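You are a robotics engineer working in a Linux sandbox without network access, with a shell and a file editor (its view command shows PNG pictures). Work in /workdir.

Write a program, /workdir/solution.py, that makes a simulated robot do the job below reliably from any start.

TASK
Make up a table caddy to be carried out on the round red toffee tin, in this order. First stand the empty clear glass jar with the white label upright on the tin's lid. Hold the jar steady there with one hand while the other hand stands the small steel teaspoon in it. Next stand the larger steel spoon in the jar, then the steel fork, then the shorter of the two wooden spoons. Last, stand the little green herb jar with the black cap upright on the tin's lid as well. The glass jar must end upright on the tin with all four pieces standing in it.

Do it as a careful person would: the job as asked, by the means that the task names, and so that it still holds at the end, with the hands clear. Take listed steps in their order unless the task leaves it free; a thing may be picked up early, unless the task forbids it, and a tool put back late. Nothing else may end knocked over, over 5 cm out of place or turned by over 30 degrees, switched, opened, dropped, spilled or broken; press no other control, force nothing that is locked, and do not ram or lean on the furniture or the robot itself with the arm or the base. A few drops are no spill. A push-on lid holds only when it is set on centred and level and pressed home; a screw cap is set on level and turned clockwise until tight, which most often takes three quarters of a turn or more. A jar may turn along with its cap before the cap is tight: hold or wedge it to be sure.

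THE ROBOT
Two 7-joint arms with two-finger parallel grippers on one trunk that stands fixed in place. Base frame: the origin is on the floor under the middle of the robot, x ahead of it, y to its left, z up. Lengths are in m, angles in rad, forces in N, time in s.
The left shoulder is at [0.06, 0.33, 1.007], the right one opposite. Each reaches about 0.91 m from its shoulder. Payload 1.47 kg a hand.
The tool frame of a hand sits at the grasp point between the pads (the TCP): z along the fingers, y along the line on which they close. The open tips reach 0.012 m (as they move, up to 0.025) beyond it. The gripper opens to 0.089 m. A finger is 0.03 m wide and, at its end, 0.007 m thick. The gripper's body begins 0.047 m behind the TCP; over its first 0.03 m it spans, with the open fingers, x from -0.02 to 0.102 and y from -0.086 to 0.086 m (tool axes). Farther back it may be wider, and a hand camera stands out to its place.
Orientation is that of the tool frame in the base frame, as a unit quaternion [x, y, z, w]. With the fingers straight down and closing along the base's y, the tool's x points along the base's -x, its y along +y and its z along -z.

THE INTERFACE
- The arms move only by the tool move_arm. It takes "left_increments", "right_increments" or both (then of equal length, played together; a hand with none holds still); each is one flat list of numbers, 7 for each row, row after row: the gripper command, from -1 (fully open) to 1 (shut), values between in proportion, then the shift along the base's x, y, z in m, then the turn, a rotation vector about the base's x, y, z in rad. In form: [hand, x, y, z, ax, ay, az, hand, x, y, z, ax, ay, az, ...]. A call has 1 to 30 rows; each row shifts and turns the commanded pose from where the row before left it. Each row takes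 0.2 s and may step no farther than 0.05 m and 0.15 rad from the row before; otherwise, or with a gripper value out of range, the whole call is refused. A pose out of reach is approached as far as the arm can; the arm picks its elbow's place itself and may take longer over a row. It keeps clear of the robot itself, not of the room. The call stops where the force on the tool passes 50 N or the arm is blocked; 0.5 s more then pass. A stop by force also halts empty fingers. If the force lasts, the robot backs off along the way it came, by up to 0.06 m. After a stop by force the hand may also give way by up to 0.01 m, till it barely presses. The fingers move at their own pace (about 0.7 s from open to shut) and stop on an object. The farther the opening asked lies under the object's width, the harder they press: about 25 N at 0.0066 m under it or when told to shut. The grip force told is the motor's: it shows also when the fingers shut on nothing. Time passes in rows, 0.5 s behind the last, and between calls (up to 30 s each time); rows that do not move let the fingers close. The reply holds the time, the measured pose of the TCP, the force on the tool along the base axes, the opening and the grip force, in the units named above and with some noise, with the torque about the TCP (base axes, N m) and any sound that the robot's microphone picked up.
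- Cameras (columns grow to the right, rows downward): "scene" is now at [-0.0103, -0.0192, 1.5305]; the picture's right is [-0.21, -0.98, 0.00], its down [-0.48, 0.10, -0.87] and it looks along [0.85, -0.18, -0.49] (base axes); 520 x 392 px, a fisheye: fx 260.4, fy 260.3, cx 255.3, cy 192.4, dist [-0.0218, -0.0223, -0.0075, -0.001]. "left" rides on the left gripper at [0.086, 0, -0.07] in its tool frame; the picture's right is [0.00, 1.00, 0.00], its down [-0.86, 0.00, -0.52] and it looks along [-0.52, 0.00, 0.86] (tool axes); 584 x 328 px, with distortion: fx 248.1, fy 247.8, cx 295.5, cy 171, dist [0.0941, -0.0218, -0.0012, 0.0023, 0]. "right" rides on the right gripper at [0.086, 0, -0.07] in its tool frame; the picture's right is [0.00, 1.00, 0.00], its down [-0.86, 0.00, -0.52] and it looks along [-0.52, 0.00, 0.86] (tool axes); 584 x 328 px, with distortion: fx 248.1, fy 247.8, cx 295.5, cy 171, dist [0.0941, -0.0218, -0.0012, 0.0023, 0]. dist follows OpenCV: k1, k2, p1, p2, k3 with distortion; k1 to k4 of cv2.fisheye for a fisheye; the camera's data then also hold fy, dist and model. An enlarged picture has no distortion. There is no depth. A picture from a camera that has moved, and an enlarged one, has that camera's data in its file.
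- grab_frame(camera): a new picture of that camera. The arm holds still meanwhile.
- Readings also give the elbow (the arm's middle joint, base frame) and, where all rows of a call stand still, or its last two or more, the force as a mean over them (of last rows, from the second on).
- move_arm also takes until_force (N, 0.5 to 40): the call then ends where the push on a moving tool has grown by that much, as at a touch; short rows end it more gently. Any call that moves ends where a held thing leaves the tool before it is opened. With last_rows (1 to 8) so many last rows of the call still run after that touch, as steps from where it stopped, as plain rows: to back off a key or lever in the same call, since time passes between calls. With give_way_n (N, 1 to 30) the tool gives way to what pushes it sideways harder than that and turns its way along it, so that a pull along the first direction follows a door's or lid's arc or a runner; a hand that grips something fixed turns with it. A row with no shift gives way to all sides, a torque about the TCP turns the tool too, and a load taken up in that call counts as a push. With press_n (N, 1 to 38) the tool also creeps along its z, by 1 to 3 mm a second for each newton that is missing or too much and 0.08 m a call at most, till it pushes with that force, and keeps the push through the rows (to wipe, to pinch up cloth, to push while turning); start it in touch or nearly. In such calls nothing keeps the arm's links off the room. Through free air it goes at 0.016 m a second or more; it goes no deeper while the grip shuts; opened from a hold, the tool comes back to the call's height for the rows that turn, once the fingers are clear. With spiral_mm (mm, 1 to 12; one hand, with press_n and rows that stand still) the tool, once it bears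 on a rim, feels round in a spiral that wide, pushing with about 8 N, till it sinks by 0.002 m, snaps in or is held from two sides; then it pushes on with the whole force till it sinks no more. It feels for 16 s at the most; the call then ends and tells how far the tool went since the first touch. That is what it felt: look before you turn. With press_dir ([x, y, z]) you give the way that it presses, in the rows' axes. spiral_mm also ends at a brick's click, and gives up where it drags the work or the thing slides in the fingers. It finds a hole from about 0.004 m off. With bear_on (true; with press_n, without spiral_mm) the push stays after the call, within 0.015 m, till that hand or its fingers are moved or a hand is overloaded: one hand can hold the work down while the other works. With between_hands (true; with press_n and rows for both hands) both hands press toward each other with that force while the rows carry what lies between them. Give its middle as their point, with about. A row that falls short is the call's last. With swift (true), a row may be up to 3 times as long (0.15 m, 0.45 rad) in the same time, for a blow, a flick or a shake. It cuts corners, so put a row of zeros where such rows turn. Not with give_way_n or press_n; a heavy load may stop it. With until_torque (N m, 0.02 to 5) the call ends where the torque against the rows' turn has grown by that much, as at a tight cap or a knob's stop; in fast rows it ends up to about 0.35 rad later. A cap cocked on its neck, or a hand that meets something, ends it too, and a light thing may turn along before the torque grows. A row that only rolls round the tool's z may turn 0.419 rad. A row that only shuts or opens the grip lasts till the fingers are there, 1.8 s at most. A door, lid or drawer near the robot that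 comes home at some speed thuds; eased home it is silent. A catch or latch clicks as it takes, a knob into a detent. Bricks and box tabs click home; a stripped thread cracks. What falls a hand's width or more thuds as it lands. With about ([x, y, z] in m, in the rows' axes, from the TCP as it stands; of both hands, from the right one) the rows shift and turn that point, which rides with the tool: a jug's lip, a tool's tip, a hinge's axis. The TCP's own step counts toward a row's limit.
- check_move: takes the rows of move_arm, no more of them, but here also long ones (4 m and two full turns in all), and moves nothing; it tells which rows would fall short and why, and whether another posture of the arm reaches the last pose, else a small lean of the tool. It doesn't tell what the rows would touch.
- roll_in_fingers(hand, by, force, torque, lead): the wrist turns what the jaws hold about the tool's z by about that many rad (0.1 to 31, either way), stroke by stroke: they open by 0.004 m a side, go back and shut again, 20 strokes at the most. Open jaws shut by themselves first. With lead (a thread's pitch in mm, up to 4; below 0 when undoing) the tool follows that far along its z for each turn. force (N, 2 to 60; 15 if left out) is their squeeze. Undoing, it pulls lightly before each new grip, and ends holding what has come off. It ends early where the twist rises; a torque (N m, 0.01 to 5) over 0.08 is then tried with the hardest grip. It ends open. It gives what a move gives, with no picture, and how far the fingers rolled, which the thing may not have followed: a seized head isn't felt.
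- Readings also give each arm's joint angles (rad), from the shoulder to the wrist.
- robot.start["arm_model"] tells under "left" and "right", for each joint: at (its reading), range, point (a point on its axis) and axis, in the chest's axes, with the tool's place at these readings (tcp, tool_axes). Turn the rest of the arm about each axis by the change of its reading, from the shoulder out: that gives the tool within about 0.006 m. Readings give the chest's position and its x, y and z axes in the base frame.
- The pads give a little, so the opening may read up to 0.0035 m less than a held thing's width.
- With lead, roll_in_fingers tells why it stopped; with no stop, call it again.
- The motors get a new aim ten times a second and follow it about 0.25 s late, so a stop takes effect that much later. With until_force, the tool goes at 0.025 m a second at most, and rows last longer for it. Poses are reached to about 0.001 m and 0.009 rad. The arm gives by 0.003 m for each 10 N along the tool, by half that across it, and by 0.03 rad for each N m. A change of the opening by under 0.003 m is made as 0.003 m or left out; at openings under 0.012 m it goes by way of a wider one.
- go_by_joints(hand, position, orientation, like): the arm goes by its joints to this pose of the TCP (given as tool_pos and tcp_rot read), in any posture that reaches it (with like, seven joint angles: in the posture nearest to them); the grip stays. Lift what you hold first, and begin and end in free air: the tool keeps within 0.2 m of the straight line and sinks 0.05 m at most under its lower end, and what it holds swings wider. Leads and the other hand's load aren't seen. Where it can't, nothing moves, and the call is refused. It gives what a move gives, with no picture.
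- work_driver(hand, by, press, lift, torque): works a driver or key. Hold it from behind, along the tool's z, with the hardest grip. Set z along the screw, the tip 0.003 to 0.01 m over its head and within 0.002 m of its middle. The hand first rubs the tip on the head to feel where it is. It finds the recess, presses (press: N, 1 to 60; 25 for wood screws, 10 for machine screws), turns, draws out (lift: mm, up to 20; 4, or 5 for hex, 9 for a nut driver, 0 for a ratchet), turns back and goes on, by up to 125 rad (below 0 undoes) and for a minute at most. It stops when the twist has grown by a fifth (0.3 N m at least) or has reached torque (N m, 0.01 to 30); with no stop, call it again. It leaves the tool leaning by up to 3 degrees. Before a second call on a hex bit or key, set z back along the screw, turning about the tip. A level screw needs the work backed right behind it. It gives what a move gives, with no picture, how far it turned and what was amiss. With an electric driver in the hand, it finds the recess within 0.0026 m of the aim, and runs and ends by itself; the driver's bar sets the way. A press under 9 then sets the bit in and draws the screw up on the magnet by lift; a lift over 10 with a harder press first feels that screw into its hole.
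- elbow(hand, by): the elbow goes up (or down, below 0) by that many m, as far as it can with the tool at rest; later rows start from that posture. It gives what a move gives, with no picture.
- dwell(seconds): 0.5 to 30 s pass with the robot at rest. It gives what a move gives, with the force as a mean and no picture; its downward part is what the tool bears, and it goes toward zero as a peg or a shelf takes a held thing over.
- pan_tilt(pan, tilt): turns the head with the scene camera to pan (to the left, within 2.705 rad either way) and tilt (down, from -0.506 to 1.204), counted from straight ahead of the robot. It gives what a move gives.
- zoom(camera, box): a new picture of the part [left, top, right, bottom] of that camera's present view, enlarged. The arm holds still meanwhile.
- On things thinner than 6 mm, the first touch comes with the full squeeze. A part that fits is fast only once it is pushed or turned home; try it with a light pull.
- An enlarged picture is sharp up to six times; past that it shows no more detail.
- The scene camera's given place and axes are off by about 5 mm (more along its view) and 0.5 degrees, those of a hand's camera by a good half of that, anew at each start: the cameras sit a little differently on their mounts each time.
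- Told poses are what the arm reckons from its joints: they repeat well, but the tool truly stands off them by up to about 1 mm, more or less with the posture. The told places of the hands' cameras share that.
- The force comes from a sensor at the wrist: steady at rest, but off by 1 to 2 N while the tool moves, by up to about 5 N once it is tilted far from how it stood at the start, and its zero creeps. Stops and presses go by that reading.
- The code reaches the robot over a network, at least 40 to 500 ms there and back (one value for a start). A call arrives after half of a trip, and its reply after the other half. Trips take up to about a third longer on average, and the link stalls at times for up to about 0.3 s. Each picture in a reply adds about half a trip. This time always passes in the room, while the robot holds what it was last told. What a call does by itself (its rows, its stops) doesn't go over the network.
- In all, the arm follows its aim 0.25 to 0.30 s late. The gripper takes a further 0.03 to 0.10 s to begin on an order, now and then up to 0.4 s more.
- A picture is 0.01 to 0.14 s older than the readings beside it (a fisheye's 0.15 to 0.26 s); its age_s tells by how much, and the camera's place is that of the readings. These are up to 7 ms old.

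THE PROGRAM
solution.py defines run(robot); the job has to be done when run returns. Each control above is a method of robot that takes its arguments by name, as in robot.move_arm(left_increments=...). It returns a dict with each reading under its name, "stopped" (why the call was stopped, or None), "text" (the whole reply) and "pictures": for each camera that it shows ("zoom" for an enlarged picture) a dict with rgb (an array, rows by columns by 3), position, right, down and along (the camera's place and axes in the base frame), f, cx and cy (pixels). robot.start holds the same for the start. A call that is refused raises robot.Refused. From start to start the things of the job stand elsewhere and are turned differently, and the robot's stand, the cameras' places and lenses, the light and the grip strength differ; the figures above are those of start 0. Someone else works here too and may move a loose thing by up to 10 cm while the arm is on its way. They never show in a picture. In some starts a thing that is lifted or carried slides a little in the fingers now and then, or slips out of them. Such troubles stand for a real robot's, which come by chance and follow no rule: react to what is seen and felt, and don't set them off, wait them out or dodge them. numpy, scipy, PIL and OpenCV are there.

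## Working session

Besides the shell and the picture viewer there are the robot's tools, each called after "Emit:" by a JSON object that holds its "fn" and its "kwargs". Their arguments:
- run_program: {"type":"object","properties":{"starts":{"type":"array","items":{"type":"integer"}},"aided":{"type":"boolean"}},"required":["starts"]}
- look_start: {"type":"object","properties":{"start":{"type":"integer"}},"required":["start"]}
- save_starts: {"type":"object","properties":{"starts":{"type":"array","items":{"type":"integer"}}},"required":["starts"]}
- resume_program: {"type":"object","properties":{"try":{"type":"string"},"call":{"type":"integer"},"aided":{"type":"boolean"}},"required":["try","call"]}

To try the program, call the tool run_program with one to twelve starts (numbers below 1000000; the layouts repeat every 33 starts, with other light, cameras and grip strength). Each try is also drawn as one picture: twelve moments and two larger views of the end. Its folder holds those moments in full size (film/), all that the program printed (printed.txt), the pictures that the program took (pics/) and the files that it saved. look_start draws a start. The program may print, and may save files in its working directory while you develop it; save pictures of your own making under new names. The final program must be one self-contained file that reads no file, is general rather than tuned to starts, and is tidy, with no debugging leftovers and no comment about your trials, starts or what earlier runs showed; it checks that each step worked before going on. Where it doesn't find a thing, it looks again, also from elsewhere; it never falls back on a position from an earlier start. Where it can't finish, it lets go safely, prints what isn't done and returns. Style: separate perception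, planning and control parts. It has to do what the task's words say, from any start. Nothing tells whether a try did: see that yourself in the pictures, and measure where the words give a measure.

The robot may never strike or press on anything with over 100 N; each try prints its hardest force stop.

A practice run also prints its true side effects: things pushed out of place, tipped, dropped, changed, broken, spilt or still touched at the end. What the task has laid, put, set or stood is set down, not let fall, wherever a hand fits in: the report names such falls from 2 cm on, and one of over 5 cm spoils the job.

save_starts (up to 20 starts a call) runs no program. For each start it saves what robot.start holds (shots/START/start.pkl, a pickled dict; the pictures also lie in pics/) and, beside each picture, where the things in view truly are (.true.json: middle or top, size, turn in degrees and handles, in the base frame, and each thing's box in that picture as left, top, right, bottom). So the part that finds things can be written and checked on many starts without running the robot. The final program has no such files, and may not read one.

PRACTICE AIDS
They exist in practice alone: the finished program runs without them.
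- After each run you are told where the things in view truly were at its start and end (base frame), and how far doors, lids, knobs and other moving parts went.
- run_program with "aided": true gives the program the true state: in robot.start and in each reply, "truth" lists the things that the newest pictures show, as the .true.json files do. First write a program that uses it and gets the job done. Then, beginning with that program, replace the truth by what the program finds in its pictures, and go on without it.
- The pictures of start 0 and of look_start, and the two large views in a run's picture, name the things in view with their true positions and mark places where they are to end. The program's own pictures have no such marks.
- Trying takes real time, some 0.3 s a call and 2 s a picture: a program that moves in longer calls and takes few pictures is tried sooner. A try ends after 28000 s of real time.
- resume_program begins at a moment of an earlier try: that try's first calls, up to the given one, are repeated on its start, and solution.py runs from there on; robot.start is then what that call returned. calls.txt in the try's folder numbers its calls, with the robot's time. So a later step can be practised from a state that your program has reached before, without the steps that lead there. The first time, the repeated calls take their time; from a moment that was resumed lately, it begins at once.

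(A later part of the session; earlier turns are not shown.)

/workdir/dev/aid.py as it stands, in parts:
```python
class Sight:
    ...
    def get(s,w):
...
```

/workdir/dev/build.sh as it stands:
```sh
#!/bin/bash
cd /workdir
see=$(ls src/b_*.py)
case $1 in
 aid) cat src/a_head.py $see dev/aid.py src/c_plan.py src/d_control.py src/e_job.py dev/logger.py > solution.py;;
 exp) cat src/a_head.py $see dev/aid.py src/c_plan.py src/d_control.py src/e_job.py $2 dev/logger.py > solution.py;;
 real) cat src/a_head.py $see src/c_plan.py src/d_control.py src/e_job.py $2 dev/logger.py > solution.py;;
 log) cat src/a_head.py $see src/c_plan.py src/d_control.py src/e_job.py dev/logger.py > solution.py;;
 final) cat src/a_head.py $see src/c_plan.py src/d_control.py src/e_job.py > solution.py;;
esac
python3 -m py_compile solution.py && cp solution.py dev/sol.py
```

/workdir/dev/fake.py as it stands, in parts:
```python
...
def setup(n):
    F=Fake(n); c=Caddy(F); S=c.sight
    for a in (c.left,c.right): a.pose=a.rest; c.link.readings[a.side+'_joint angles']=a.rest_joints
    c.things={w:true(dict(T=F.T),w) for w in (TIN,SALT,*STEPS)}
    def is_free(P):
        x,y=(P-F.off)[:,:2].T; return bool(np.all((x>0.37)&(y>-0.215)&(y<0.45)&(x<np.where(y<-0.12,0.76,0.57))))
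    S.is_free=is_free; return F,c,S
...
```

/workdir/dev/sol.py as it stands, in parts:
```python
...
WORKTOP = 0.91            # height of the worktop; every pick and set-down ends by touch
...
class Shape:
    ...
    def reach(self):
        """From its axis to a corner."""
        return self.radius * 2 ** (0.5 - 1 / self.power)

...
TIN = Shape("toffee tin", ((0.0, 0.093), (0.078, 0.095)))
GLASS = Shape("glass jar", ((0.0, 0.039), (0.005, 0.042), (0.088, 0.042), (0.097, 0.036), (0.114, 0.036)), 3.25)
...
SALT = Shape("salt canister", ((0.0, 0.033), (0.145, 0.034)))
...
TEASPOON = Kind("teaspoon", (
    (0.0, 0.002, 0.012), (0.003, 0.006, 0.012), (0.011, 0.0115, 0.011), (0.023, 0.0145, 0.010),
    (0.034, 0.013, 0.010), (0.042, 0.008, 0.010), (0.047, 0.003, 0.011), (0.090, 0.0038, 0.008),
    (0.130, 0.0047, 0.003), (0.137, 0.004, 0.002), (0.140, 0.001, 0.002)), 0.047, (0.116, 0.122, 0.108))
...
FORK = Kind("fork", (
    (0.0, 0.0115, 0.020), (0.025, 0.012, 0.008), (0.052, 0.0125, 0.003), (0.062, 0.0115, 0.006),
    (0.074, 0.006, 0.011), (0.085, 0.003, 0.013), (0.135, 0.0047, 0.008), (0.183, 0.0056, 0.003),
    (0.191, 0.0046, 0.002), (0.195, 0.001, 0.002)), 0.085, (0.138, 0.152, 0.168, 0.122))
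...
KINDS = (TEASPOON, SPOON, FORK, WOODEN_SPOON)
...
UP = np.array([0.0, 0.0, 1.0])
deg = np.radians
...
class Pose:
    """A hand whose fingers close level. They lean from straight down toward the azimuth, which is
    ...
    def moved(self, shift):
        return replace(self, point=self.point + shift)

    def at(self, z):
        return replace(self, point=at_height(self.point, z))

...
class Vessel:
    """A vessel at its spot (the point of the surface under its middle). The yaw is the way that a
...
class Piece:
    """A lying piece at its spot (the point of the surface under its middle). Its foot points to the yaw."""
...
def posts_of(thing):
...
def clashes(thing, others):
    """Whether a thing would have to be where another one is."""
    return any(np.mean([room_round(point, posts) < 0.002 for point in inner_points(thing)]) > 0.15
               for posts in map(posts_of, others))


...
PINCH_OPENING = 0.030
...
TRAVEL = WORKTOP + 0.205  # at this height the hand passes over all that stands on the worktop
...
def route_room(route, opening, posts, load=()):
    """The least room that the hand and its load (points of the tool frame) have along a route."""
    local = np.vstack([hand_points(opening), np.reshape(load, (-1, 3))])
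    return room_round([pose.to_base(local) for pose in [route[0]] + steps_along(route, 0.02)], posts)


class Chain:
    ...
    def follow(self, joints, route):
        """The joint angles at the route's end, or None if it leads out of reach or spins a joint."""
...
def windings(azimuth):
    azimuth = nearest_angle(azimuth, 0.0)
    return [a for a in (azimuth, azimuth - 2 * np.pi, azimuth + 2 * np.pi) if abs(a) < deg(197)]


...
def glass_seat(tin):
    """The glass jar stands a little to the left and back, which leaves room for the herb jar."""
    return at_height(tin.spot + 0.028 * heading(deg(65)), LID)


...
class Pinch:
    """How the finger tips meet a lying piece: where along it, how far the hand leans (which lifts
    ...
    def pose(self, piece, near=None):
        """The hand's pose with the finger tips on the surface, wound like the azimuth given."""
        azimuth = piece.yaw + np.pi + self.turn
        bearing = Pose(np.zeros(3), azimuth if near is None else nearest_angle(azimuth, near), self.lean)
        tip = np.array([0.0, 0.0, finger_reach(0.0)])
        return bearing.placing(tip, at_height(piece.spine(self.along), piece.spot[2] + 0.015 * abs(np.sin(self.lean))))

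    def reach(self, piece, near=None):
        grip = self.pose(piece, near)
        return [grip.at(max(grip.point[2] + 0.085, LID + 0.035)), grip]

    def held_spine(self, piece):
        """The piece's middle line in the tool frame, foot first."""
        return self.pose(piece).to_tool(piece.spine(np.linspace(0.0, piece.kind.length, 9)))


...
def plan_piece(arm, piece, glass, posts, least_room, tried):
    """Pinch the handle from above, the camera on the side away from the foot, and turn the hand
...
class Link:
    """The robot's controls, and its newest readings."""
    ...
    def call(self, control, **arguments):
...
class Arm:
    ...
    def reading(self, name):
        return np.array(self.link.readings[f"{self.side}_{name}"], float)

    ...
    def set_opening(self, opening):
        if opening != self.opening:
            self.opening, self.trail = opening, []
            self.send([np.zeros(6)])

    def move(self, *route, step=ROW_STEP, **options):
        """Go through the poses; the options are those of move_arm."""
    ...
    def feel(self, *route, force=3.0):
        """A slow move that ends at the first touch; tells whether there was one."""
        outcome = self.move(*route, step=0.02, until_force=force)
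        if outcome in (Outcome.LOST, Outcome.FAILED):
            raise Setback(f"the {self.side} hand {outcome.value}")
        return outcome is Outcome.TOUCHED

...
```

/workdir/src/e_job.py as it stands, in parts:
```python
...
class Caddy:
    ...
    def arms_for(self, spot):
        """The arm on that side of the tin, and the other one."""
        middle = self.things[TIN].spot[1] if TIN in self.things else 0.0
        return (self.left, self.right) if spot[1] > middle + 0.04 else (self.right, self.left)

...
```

Emit:
{"fn": "run_program", "kwargs": {"starts": [3], "aided": true}}

```text
start 3: the program ran to its end; ended at 714 s after 213 calls; force stops 0; side effects: none; picture: runs/012_start3/film.png
truly, at the start (base frame, m): glass jar middle [0.734, -0.186, 0.967], turned -98.0 degrees; tin of toffees middle [0.48, -0.03, 0.949], turned -90.0 degrees; teaspoon middle [0.528, -0.162, 0.917], turned -1.0 degrees; spoon middle [0.455, 0.19, 0.919], turned -90.0 degrees; fork middle [0.52, 0.2, 0.921], turned -90.0 degrees; short wooden spoon middle [0.39, 0.2, 0.916], turned 0.0 degrees; spice jar middle [0.384, -0.175, 0.959], turned -152.0 degrees; blender plug middle [0.612, 0.107, 0.927], turned -58.0 degrees; salt lid middle [0.678, -0.062, 1.048], turned -142.0 degrees; scouring sponge middle [0.58, 0.36, 0.924]; tomato middle [0.654, 0.324, 0.954], turned 110.0 degrees; lime middle [0.696, 0.262, 0.96], turned -89.0 degrees; apricot middle [0.643, 0.366, 0.949], turned -90.0 degrees; salt canister middle [0.678, -0.062, 0.981], turned -142.0 degrees; courgette middle [0.731, 0.182, 0.95], turned -90.0 degrees
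truly, at the end (base frame, m): glass jar middle [0.491, -0.007, 1.045], turned -93.0 degrees; tin of toffees middle [0.48, -0.03, 0.949], turned -90.0 degrees; teaspoon middle [0.636, -0.179, 0.918], turned 27.0 degrees; glass jar top [0.491, -0.007, 0.992], turned -93.0 degrees; spoon middle [0.455, 0.19, 0.919], turned -90.0 degrees; fork middle [0.52, 0.2, 0.921], turned -90.0 degrees; short wooden spoon middle [0.39, 0.2, 0.916], turned 0.0 degrees; spice jar middle [0.384, -0.175, 0.959], turned -152.0 degrees; front left ring knob middle [0.364, -0.402, 0.812], turned to 0.0 degrees (shut 0.0, open 180.0); front right ring knob middle [0.364, -0.474, 0.812], turned to 0.0 degrees (shut 0.0, open 180.0); scouring sponge middle [0.58, 0.36, 0.924]; rear left ring knob middle [0.364, -0.546, 0.812], turned to 0.0 degrees (shut 0.0, open 180.0); apricot middle [0.643, 0.366, 0.949], turned -90.0 degrees; tomato middle [0.654, 0.324, 0.954], turned 110.0 degrees; rear right ring knob middle [0.364, -0.618, 0.812], turned to 0.0 degrees (shut 0.0, open 180.0); tomato middle [0.67, 0.407, 0.955], turned 160.0 degrees
truly, parts that move: hood fan button slides from 0 (shut) to 2 (open) mm: -0 at the start, -0 to -0 on the way, -0 at the end; cutlery drawer slides from 0 (shut) to 370 (open) mm: 0 at the start, 0 to 0 on the way, 0 at the end; front left ring knob turns from 0 (shut) to 180 (open) degrees: 0 at the start, 0 to 0 on the way, 0 at the end; front right ring knob turns from 0 (shut) to 180 (open) degrees: 0 at the start, 0 to 0 on the way, 0 at the end; rear left ring knob turns from 0 (shut) to 180 (open) degrees: 0 at the start, 0 to 0 on the way, 0 at the end; rear right ring knob turns from 0 (shut) to 180 (open) degrees: 0 at the start, 0 to 0 on the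 way, 0 at the end; oven heat knob turns from 0 (shut) to 220 (open) degrees: 0 at the start, 0 to 0 on the way, 0 at the end; utensil drawer slides from 0 (shut) to 370 (open) mm: 0 at the start, 0 to 0 on the way, 0 at the end
Setback: the fingers did not close on the teaspoon.
Setback: the right hand lost its load.
Setback: there is no way to the teaspoon.
Setback: the teaspoon is not where it was seen.
Setback: there is no way to the teaspoon.
Setback: the teaspoon is not where it was seen.
Setback: there is no way to the teaspoon.
Setback: the right hand was stopped or fell short.
Not in place: teaspoon, spoon, fork, short wooden spoon, herb jar.
```

```bash
cd /workdir; python3 dev/lg.py 012_start3 1 125 teaspoon | cut -c1-200
```

```text
1 pan_ti turn_head<_run_code
2 grab_f turn_head<_run_code [teasp [0.528, -0.162, 0.917] -1]
3 move_a park<clear_han t8 L(0.330 0.421 1.151|  -0 17) g88.9 F[0, 0, 0]
4 move_a park<clear_han t15 R(0.330 -0.419 1.150|  -0 17) g88.9 F[0, 0, 0]
5 zoom zoom<close_up [teasp [0.528, -0.162, 0.917] -1]
6 zoom zoom<close_up [teasp [0.528, -0.162, 0.917] -1]
7 move_a go<go_over t19 R(0.448 -0.024 1.166|  -0 31) g88.9 F[0, 1, 1]
8 zoom zoom<hand_view [teasp [0.528, -0.162, 0.917] -1]
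9 move_a park<align_hea t23 R(0.330 -0.418 1.150|   0 17) g88.9 F[0, 0, 0]
10 zoom zoom<close_up [teasp [0.528, -0.162, 0.917] -1]
11 zoom zoom<close_up [teasp [0.528, -0.162, 0.917] -1]
12 zoom zoom<close_up [teasp [0.528, -0.162, 0.917] -1]
13 move_a go<go_over t28 R(0.623 -0.148 1.166|  -0 31) g88.9 F[0, 1, 1]
14 zoom zoom<hand_view [teasp [0.528, -0.162, 0.917] -1]
15 move_a go<go_over t30 R(0.482 -0.159 1.165|   0 31) g88.9 F[0, 1, 1]
16 zoom zoom<hand_view [teasp [0.528, -0.162, 0.917] -1]
17 move_a park<go_over t32 R(0.329 -0.419 1.150|   0 17) g88.9 F[0, 0, 1]
18 move_a go<go_over t34 L(0.463 0.221 1.166|   0 31) g88.9 F[0, 0, -1]
19 zoom zoom<hand_view [teasp [0.528, -0.162, 0.917] -1]
20 move_a park<go_over t58 L(0.330 0.421 1.151|  -0 18) g88.9 F[-1, 1, 1]
21 move_a go<go_over t62 R(0.696 -0.187 1.167|   0 31) g88.9 F[0, 1, 0]
22 zoom zoom<hand_view [teasp [0.528, -0.162, 0.917] -1]
23 move_a go<stand_jar t66 R(0.733 -0.191 1.114|  81 72) g88.9 F[0, -1, -1]
24 move_a go<stand_jar t68 R(0.733 -0.191 1.054|  81 72) g88.9 F[0, -1, -1]
25 zoom zoom<hand_view [teasp [0.528, -0.162, 0.917] -1]
26 move_a go<creep t72 R(0.733 -0.192 0.967|  81 72) g88.9 F[0, -1, 0]
27 move_a set_openi<take t74 R(0.733 -0.192 0.967|  81 72) g83.2 F[0, -1, -1]
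28 move_a go<stand_jar t77 R(0.638 -0.179 1.067|  81 72) g83.2 F[0, -1, -3]
29 move_a go<stand_jar t80 R(0.491 -0.010 1.067|  85 72) g83.2 F[0, -1, -3]
30 zoom zoom<close_up [teasp [0.528, -0.162, 0.917] -1]
31 move_a feel<stand_jar t82 R(0.491 -0.009 1.045|  85 72) g83.2 F[0, -1, -1] STOP stopped in row 2 (right hand
32 move_a set_openi<let_go t83 R(0.491 -0.011 1.045|  85 72) g88.9 F[0, -1, -1]
33 move_a park<clear_han t85 R(0.491 -0.010 1.115|  85 72) g88.9 F[0, -1, -1]
34 move_a park<clear_han t90 R(0.329 -0.419 1.151|   0 17) g88.9 F[0, 0, 1]
35 go_by_ park<clear_han t92 R(0.330 -0.420 1.150|  -0 17) g88.9 F[0, 0, 1]
36 zoom zoom<close_up [teasp [0.528, -0.162, 0.917] -1]
37 zoom zoom<close_up [teasp [0.528, -0.162, 0.917] -1]
38 zoom zoom<close_up [teasp [0.528, -0.162, 0.917] -1]
39 move_a go<go_over t96 R(0.491 -0.164 1.166|  -0 31) g88.9 F[0, 0, 1]
40 zoom zoom<hand_view [teasp [0.528, -0.162, 0.917] -1]
41 move_a park<stand_pie t110 R(0.330 -0.420 1.151|   0 17) g88.9 F[0, 0, 0]
42 move_a set_openi<hover_ove t112 R(0.331 -0.420 1.151|   0 17) g29.6 F[0, 0, 0]
43 move_a go<hover_ove t117 R(0.533 -0.164 1.116| -93  0) g29.6 F[0, 0, 0]
44 move_a go<creep t121 R(0.533 -0.163 1.023| -93  0) g29.6 F[0, 0, 0]
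45 zoom zoom<hand_view [teasp [0.528, -0.162, 0.917] -1]
46 move_a set_openi<slide_int t122 R(0.533 -0.163 1.024| -93  0) g0.0 F[0, 0, 0]
47 move_a feel<slide_int t127 R(0.531 -0.165 0.947| -92  0) g0.0 F[0, 0, 1] STOP stopped in row 6 (right hand
48 move_a slide_int<stand_pie t129 R(0.573 -0.212 0.949| -92 -0) g0.0 F[-4, 1, 7]
49 move_a park<clear_han t132 R(0.574 -0.214 1.113| -92 -0) g0.0 F[0, 0, 0]
50 move_a park<clear_han t136 R(0.331 -0.422 1.147|   0 17) g0.0 F[-1, 1, 1]
51 zoom zoom<close_up [teasp [0.565, -0.192, 0.917] 1]
52 zoom zoom<close_up [teasp [0.565, -0.192, 0.917] 1]
53 zoom zoom<close_up [teasp [0.565, -0.192, 0.917] 1]
54 move_a set_openi<go_over t140 R(0.331 -0.422 1.147|   0 17) g88.9 F[0, 1, 0]
55 move_a go<go_over t143 R(0.531 -0.213 1.163|  -0 31) g88.9 F[0, 1, 1]
56 zoom zoom<hand_view [teasp [0.565, -0.192, 0.917] 1]
57 move_a park<stand_pie t158 R(0.331 -0.421 1.147|  -0 17) g88.9 F[0, 1, 0]
58 move_a go<go_over t162 L(0.455 -0.003 1.198|  -0 31) g88.9 F[1, 0, 0]
59 zoom zoom<hand_view [teasp [0.565, -0.192, 0.917] 1]
60 move_a park<steady_gl t166 L(0.329 0.422 1.151|  -0 17) g88.9 F[1, 0, 0]
61 move_a go<steady_gl t172 L(0.495 0.073 1.036| -91 85) g88.9 F[0, 0, 0]
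62 zoom zoom<hand_view [teasp [0.565, -0.192, 0.917] 1]
63 move_a go<creep t175 L(0.494 0.004 1.036| -91 85) g88.9 F[0, 0, 0]
64 move_a set_openi<take t177 L(0.494 0.004 1.036| -91 85) g83.6 F[0, 1, 1]
65 move_a set_openi<hover_ove t179 R(0.331 -0.421 1.147|  -0 17) g30.4 F[0, 1, 0]
66 move_a go<hover_ove t185 R(0.526 -0.193 1.113|-180 17) g30.4 F[0, 0, 0]
67 move_a go<creep t189 R(0.525 -0.192 1.021| 180 17) g30.4 F[0, 0, 0]
68 zoom zoom<hand_view [teasp [0.565, -0.192, 0.917] 1]
69 move_a feel<pick_up_p t194 R(0.523 -0.194 0.938| 179 17) g30.4 F[0, 0, 0] STOP stopped in row 6 (right hand
70 move_a set_openi<take t195 R(0.523 -0.195 0.938| 179 17) g0.0 F[0, -1, 0]
71 move_a set_openi<take t196 R(0.523 -0.195 0.938| 179 17) g30.0 F[0, -1, 0]
72 move_a park<clear_han t199 R(0.523 -0.194 1.114| 179 17) g30.0 F[0, -1, -1]
73 move_a park<clear_han t206 R(0.328 -0.421 1.149|   0 17) g30.0 F[0, 1, 0]
74 move_a set_openi<let_go t207 L(0.494 0.004 1.036| -91 85) g88.9 F[0, 0, 0]
75 move_a park<clear_han t209 L(0.495 0.093 1.037| -91 85) g88.9 F[0, 0, 0]
76 move_a park<clear_han t211 L(0.496 0.094 1.117| -91 85) g88.9 F[0, 0, 0]
77 move_a park<clear_han t215 L(0.330 0.420 1.152|   0 17) g88.9 F[0, 0, 1]
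78 zoom zoom<close_up [teasp [0.638, -0.21, 0.917] 1]
79 zoom zoom<close_up [teasp [0.638, -0.21, 0.917] 1]
80 zoom zoom<close_up [teasp [0.638, -0.21, 0.917] 1]
81 move_a set_openi<go_over t218 R(0.329 -0.421 1.150|   0 17) g88.9 F[0, 0, 0]
82 move_a go<go_over t221 R(0.524 -0.194 1.165|   0 31) g88.9 F[-1, 1, 1]
83 zoom zoom<hand_view [teasp [0.638, -0.21, 0.917] 1]
84 move_a park<stand_pie t248 R(0.330 -0.421 1.149|   0 17) g88.9 F[0, 1, 0]
85 move_a go<go_over t252 L(0.456 -0.004 1.200|   0 31) g88.9 F[0, 0, 0]
86 zoom zoom<hand_view [teasp [0.638, -0.21, 0.917] 1]
87 move_a park<steady_gl t256 L(0.329 0.420 1.153|  -0 17) g88.9 F[0, 0, 0]
88 move_a go<steady_gl t261 L(0.495 0.069 1.038| -91 85) g88.9 F[0, 0, 0]
89 zoom zoom<hand_view [teasp [0.638, -0.21, 0.917] 1]
90 move_a go<creep t266 L(0.495 -0.000 1.037| -91 85) g88.9 F[0, 1, 0]
91 move_a set_openi<take t268 L(0.495 -0.000 1.037| -91 85) g83.6 F[0, 1, 0]
92 move_a set_openi<hover_ove t270 R(0.328 -0.420 1.149|   0 17) g30.4 F[0, 1, 0]
93 move_a go<hover_ove t277 R(0.592 -0.211 1.115|-178  0) g30.4 F[0, 0, 0]
94 move_a go<creep t282 R(0.591 -0.210 1.023|-178  0) g30.4 F[0, 0, 0]
95 zoom zoom<hand_view [teasp [0.638, -0.21, 0.917] 1]
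96 move_a feel<pick_up_p t287 R(0.591 -0.210 0.935|-179  0) g30.4 F[0, 0, 1] STOP stopped in row 6 (right hand
97 move_a set_openi<take t288 R(0.590 -0.210 0.935|-179  0) g8.7 F[0, 0, 2]
98 move_a go<pick_up_p t290 R(0.591 -0.209 0.987|-179  0) g0.0 F[0, 0, 0] STOP stopped in row 4 (right hand
99 move_a park<clear_han t292 R(0.591 -0.210 1.115|-179  0) g0.0 F[0, 0, 0]
100 move_a park<clear_han t299 R(0.329 -0.420 1.149|   0 17) g0.0 F[0, 0, 0]
101 go_by_ park<clear_han t303 R(0.330 -0.420 1.150|   0 17) g0.0 F[0, 1, 0]
102 move_a set_openi<let_go t304 L(0.494 -0.000 1.037| -91 85) g88.9 F[0, 0, 0]
103 move_a park<clear_han t306 L(0.495 0.089 1.036| -91 85) g88.9 F[0, 0, 0]
104 move_a park<clear_han t308 L(0.495 0.089 1.117| -91 85) g88.9 F[0, 1, 0]
105 move_a park<clear_han t313 L(0.329 0.419 1.153|   0 18) g88.9 F[0, 0, 0]
106 zoom zoom<close_up [teasp [0.64, -0.206, 0.917] 13]
107 zoom zoom<close_up [teasp [0.64, -0.206, 0.917] 13]
108 zoom zoom<close_up [teasp [0.64, -0.206, 0.917] 13]
109 move_a set_openi<go_over t316 R(0.330 -0.420 1.150|   0 17) g88.9 F[0, 1, 0]
110 move_a go<go_over t319 R(0.600 -0.209 1.166|  -0 31) g88.9 F[0, 0, 1]
111 zoom zoom<hand_view [teasp [0.64, -0.206, 0.917] 13]
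112 move_a park<stand_pie t346 R(0.330 -0.420 1.150|   0 17) g88.9 F[0, 1, 1]
113 move_a set_openi<hover_ove t348 R(0.330 -0.420 1.150|  -0 17) g29.6 F[0, 0, 0]
114 move_a go<hover_ove t351 R(0.648 -0.202 1.115| -78 -0) g29.6 F[0, 0, 0]
115 move_a go<creep t356 R(0.648 -0.203 1.024| -78 -0) g29.6 F[0, 0, 0]
116 zoom zoom<hand_view [teasp [0.64, -0.206, 0.917] 13]
117 move_a set_openi<slide_int t357 R(0.648 -0.203 1.024| -77 -0) g0.0 F[0, 0, 0]
118 move_a feel<slide_int t362 R(0.648 -0.205 0.947| -76 -0) g0.0 F[0, 0, 1] STOP stopped in row 6 (right hand
119 move_a slide_int<stand_pie t364 R(0.650 -0.156 0.944| -76  0) g0.0 F[0, 0, 0]
120 move_a park<clear_han t366 R(0.650 -0.156 1.116| -76 -0) g0.0 F[0, 0, 0]
121 move_a park<clear_han t370 R(0.330 -0.419 1.150|   0 17) g0.0 F[-1, 0, 1]
122 zoom zoom<close_up [teasp [0.636, -0.179, 0.918] 27]
123 zoom zoom<close_up [teasp [0.636, -0.179, 0.918] 27]
124 zoom zoom<close_up [teasp [0.636, -0.179, 0.918] 27]
```

View /workdir/runs/012_start3/film.png

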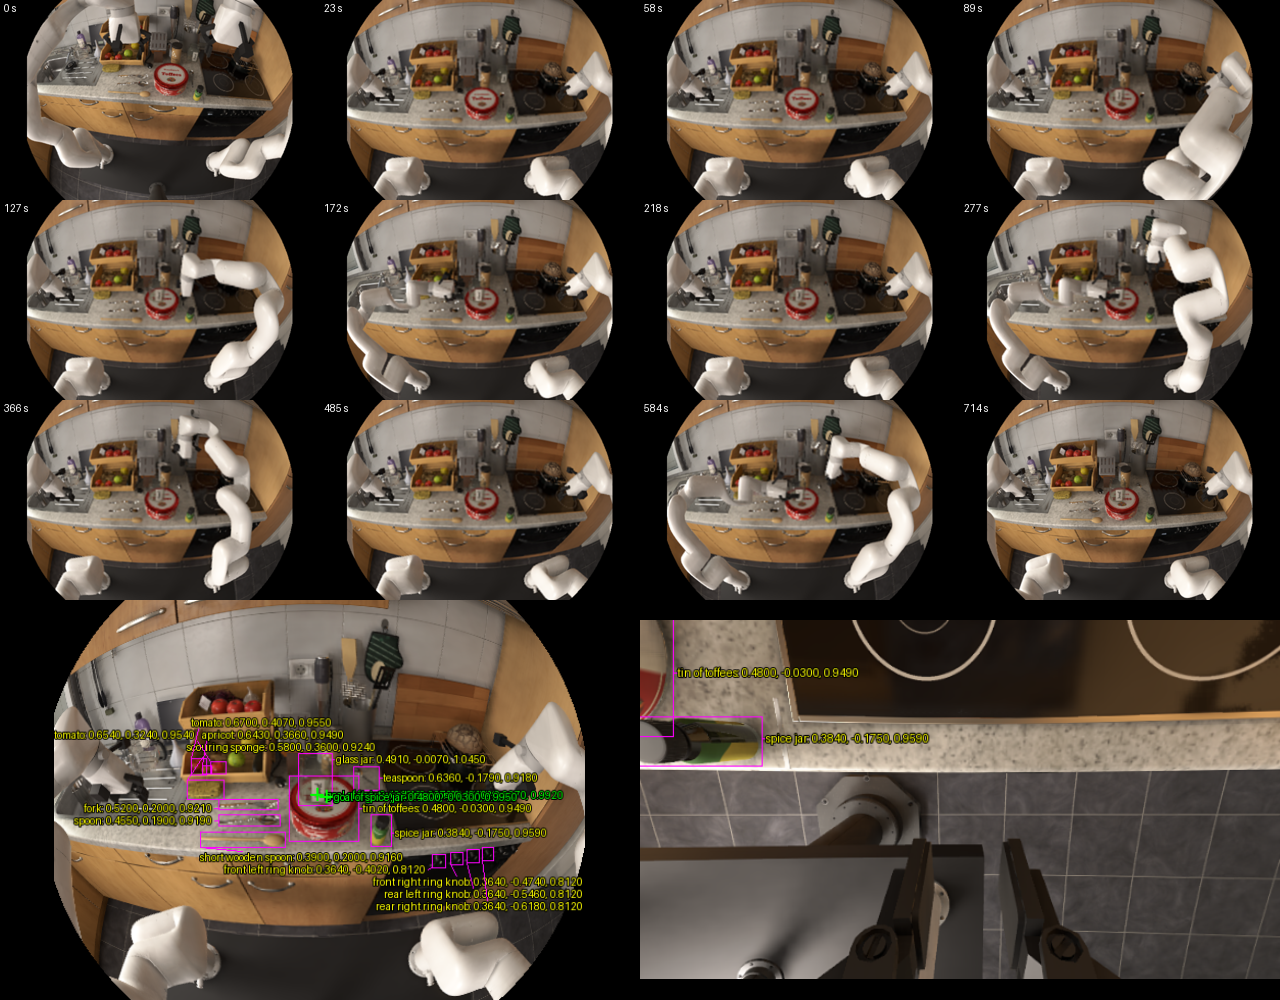

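```bash
cd /workdir; cat > dev/exp5.py <<'E'


def run(robot):
    link=Link(robot); R=Arm(link,'right'); R.opening=PINCH_OPENING
    def see(tag):
        r=link.call('grab_frame',camera='right')
        print(tag,R.reading('tool_pos'),R.gap,[(t['centre'],t['yaw'],t.get('tilt'),t['foot_top_z']) for t in r['truth'] if t['name']=='teaspoon' and 'centre' in t])
    see('hover'); g=Pose(np.array([0.5235,-0.1945,0.932]),R.pose.azimuth,R.pose.lean)
    R.feel(g.at(0.96)); see('low'); R.feel(g); see('down'); R.set_opening(0.014); see('half'); R.set_opening(0.0); see('shut'); R.move(R.pose.moved(0.03*UP),step=0.015); see('up')
E
dev/build.sh real dev/exp5.py
```

```text
(no output)
```

Emit:
{"fn": "resume_program", "kwargs": {"try": "012_start3", "call": 67, "aided": true}}

```text
start 3: the program ran to its end; ended at 200 s after 11 calls; force stops 0; side effects: glass jar is still touched; picture: runs/013_start3/film.png
truly, at the start (base frame, m): glass jar middle [0.734, -0.186, 0.967], turned -98.0 degrees; tin of toffees middle [0.48, -0.03, 0.949], turned -90.0 degrees; teaspoon middle [0.528, -0.162, 0.917], turned -1.0 degrees; spoon middle [0.455, 0.19, 0.919], turned -90.0 degrees; fork middle [0.52, 0.2, 0.921], turned -90.0 degrees; short wooden spoon middle [0.39, 0.2, 0.916], turned 0.0 degrees; spice jar middle [0.384, -0.175, 0.959], turned -152.0 degrees; blender plug middle [0.612, 0.107, 0.927], turned -58.0 degrees; salt lid middle [0.678, -0.062, 1.048], turned -142.0 degrees; scouring sponge middle [0.58, 0.36, 0.924]; tomato middle [0.654, 0.324, 0.954], turned 110.0 degrees; lime middle [0.696, 0.262, 0.96], turned -89.0 degrees; apricot middle [0.643, 0.366, 0.949], turned -90.0 degrees; salt canister middle [0.678, -0.062,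 0.981], turned -142.0 degrees; courgette middle [0.731, 0.182, 0.95], turned -90.0 degrees
truly, at the end (base frame, m): glass jar middle [0.494, -0.005, 1.045], turned -93.0 degrees; tin of toffees middle [0.48, -0.03, 0.949], turned -90.0 degrees; teaspoon middle [0.638, -0.21, 0.917], turned 1.0 degrees; glass jar top [0.494, -0.005, 0.992], turned -93.0 degrees; spoon middle [0.455, 0.19, 0.919], turned -90.0 degrees; fork middle [0.52, 0.2, 0.921], turned -90.0 degrees; short wooden spoon middle [0.39, 0.2, 0.916], turned 0.0 degrees; spice jar middle [0.384, -0.175, 0.959], turned -152.0 degrees; blender plug middle [0.612, 0.107, 0.927], turned -58.0 degrees; salt lid middle [0.678, -0.062, 1.048], turned -142.0 degrees; salt canister middle [0.678, -0.062, 0.981], turned -142.0 degrees; icing sugar tub middle [0.745, -0.047, 0.974], turned -120.0 degrees; utensil drawer middle [0.561, 0.005, 0.775], slid to 0.0 (shut 0.0, open 0.37); slotted wooden block middle [0.746, 0.055, 1.008], turned -90.0 degrees; front left ring knob middle [0.364, -0.402, 0.812], turned to 0.0 degrees (shut 0.0, open 180.0); courgette middle [0.731, 0.182, 0.95], turned -90.0 degrees
truly, parts that move: cutlery drawer slides from 0 (shut) to 370 (open) mm: 0 at the start, 0 to 0 on the way, 0 at the end; front left ring knob turns from 0 (shut) to 180 (open) degrees: 0 at the start, 0 to 0 on the way, 0 at the end; front right ring knob turns from 0 (shut) to 180 (open) degrees: 0 at the start, 0 to 0 on the way, 0 at the end; rear left ring knob turns from 0 (shut) to 180 (open) degrees: 0 at the start, 0 to 0 on the way, 0 at the end; rear right ring knob turns from 0 (shut) to 180 (open) degrees: 0 at the start, 0 to 0 on the way, 0 at the end; oven heat knob turns from 0 (shut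) to 220 (open) degrees: 0 at the start, 0 to 0 on the way, 0 at the end; utensil drawer slides from 0 (shut) to 370 (open) mm: 0 at the start, 0 to 0 on the way, 0 at the end
hover [ 0.5252 -0.1922  1.0215] 0.0304 [([0.565, -0.192, 0.917], 1.0, 0, [0.91, 0.924])]
low [ 0.5234 -0.1945  0.9597] 0.0304 [([0.638, -0.21, 0.917], 1.0, 0, [0.91, 0.924])]
down [ 0.5235 -0.195   0.9382] 0.0304 [([0.638, -0.21, 0.917], 1.0, 0, [0.91, 0.924])]
half [ 0.5237 -0.1951  0.9385] 0.0144 [([0.638, -0.21, 0.917], 1.0, 0, [0.91, 0.924])]
shut [ 0.5236 -0.1951  0.9385] 0.0 [([0.638, -0.21, 0.917], 1.0, 0, [0.91, 0.924])]
up [ 0.5239 -0.1953  0.9682] 0.0 [([0.638, -0.21, 0.917], 1.0, 0, [0.91, 0.924])]
```

```bash
cd /workdir; dev/build.sh log; cd dev; cat > reach.py <<'E'
import os; os.environ['OMP_NUM_THREADS']='1'
from fake import *
import multiprocessing as mp
F,c,S=setup(3); T=c.things; T[GLASS]=Vessel(GLASS,glass_seat(T[TIN]),1.5)
for k in KINDS: del T[k]
def why(a,pc):
    pinch=Pinch(pc.kind.grips[0]); spine=pinch.held_spine(pc); res=[]
    for az in windings(pinch.pose(pc).azimuth):
        hover,grip=pinch.reach(pc,az); high=grip.at(TRAVEL)
        q=a.chain.follow(a.joints,[a.pose,high]); res.append('h' if q is None else 'g' if a.chain.follow(q,[high,grip]) is None else 'c')
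    return max(res,key='hgc'.index)
def row(arg):
    k,x,y=arg; out=''
    for yaw in range(0,360,20):
        pc=Piece(k,np.array([x,y,WORKTOP]),deg(yaw)); a=c.arms_for(pc.spot)[0]
        if clashes(pc,[T[TIN],T[SALT]]): out+=' '; continue
        P=posts_of(T[TIN])+posts_of(T[SALT])+posts_of(T[GLASS])
        if max(route_room(Pinch(g,l).reach(pc),PINCH_OPENING,P) for g in k.grips for l in (0,0.15,0.3))<0.001: out+='-'; continue
        out+='.' if plan_piece(a,pc,T[GLASS],P,0.001,[]) else why(a,pc)
    return out
if __name__=='__main__':
    xs=(0.4,0.5,0.58,0.64,0.7,0.76)
    with mp.Pool(2) as p:
        for k,ys in ((TEASPOON,(-0.2,-0.3,-0.4)),(FORK,(0.2,0.3))):
            for y in ys: print(k.name[:4],y,' | '.join(p.map(row,[(k,x,y) for x in (xs if y<0 else xs[:4])])))
E
time python3 reach.py
```

```text
teas -0.2 .................. | .................. | .................. | ............--.... | ...hhhh......h-hh. | hhhhhhhhhhhhhhhhhh
teas -0.3 .................. | .................. | .................. | .................. | ....hh.......hh... | hhhhhhhhhhhhhhhhhh
teas -0.4 .................. | .................. | .................. | .................. | ...hhh......hhh... | hhhhhhhhhhhhhhhhhh
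fork 0.2 .................. | .................. | .................. | ..................
fork 0.3 .................. | .................. | .................. | ..................
real	0m50.117s
user	1m16.163s
sys	0m0.157s
```

```bash
cd /workdir; ls; wc -l src/*; cat dev/build.sh; ls runs 2>/dev/null | tail -20
```

```text
__pycache__
dev
pics
runs
shots
solution.py
src
start0
  278 src/a_head.py
  444 src/b_see.py
  120 src/b_see2.py
  358 src/c_plan.py
  195 src/d_control.py
  330 src/e_job.py
 1725 total
#!/bin/bash
cd /workdir
see=$(ls src/b_*.py)
case $1 in
 aid) cat src/a_head.py $see dev/aid.py src/c_plan.py src/d_control.py src/e_job.py dev/logger.py > solution.py;;
 exp) cat src/a_head.py $see dev/aid.py src/c_plan.py src/d_control.py src/e_job.py $2 dev/logger.py > solution.py;;
 real) cat src/a_head.py $see src/c_plan.py src/d_control.py src/e_job.py $2 dev/logger.py > solution.py;;
 log) cat src/a_head.py $see src/c_plan.py src/d_control.py src/e_job.py dev/logger.py > solution.py;;
 final) cat src/a_head.py $see src/c_plan.py src/d_control.py src/e_job.py > solution.py;;
esac
python3 -m py_compile solution.py && cp solution.py dev/sol.py
007_start4
008_start11
009_start11
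010_start11
010_start19
010_start3
011_start36
011_start38
011_start41
011_start43
011_start45
011_start48
011_start50
011_start53
011_start56
011_start59
011_start62
011_start65
012_start3
013_start3
```

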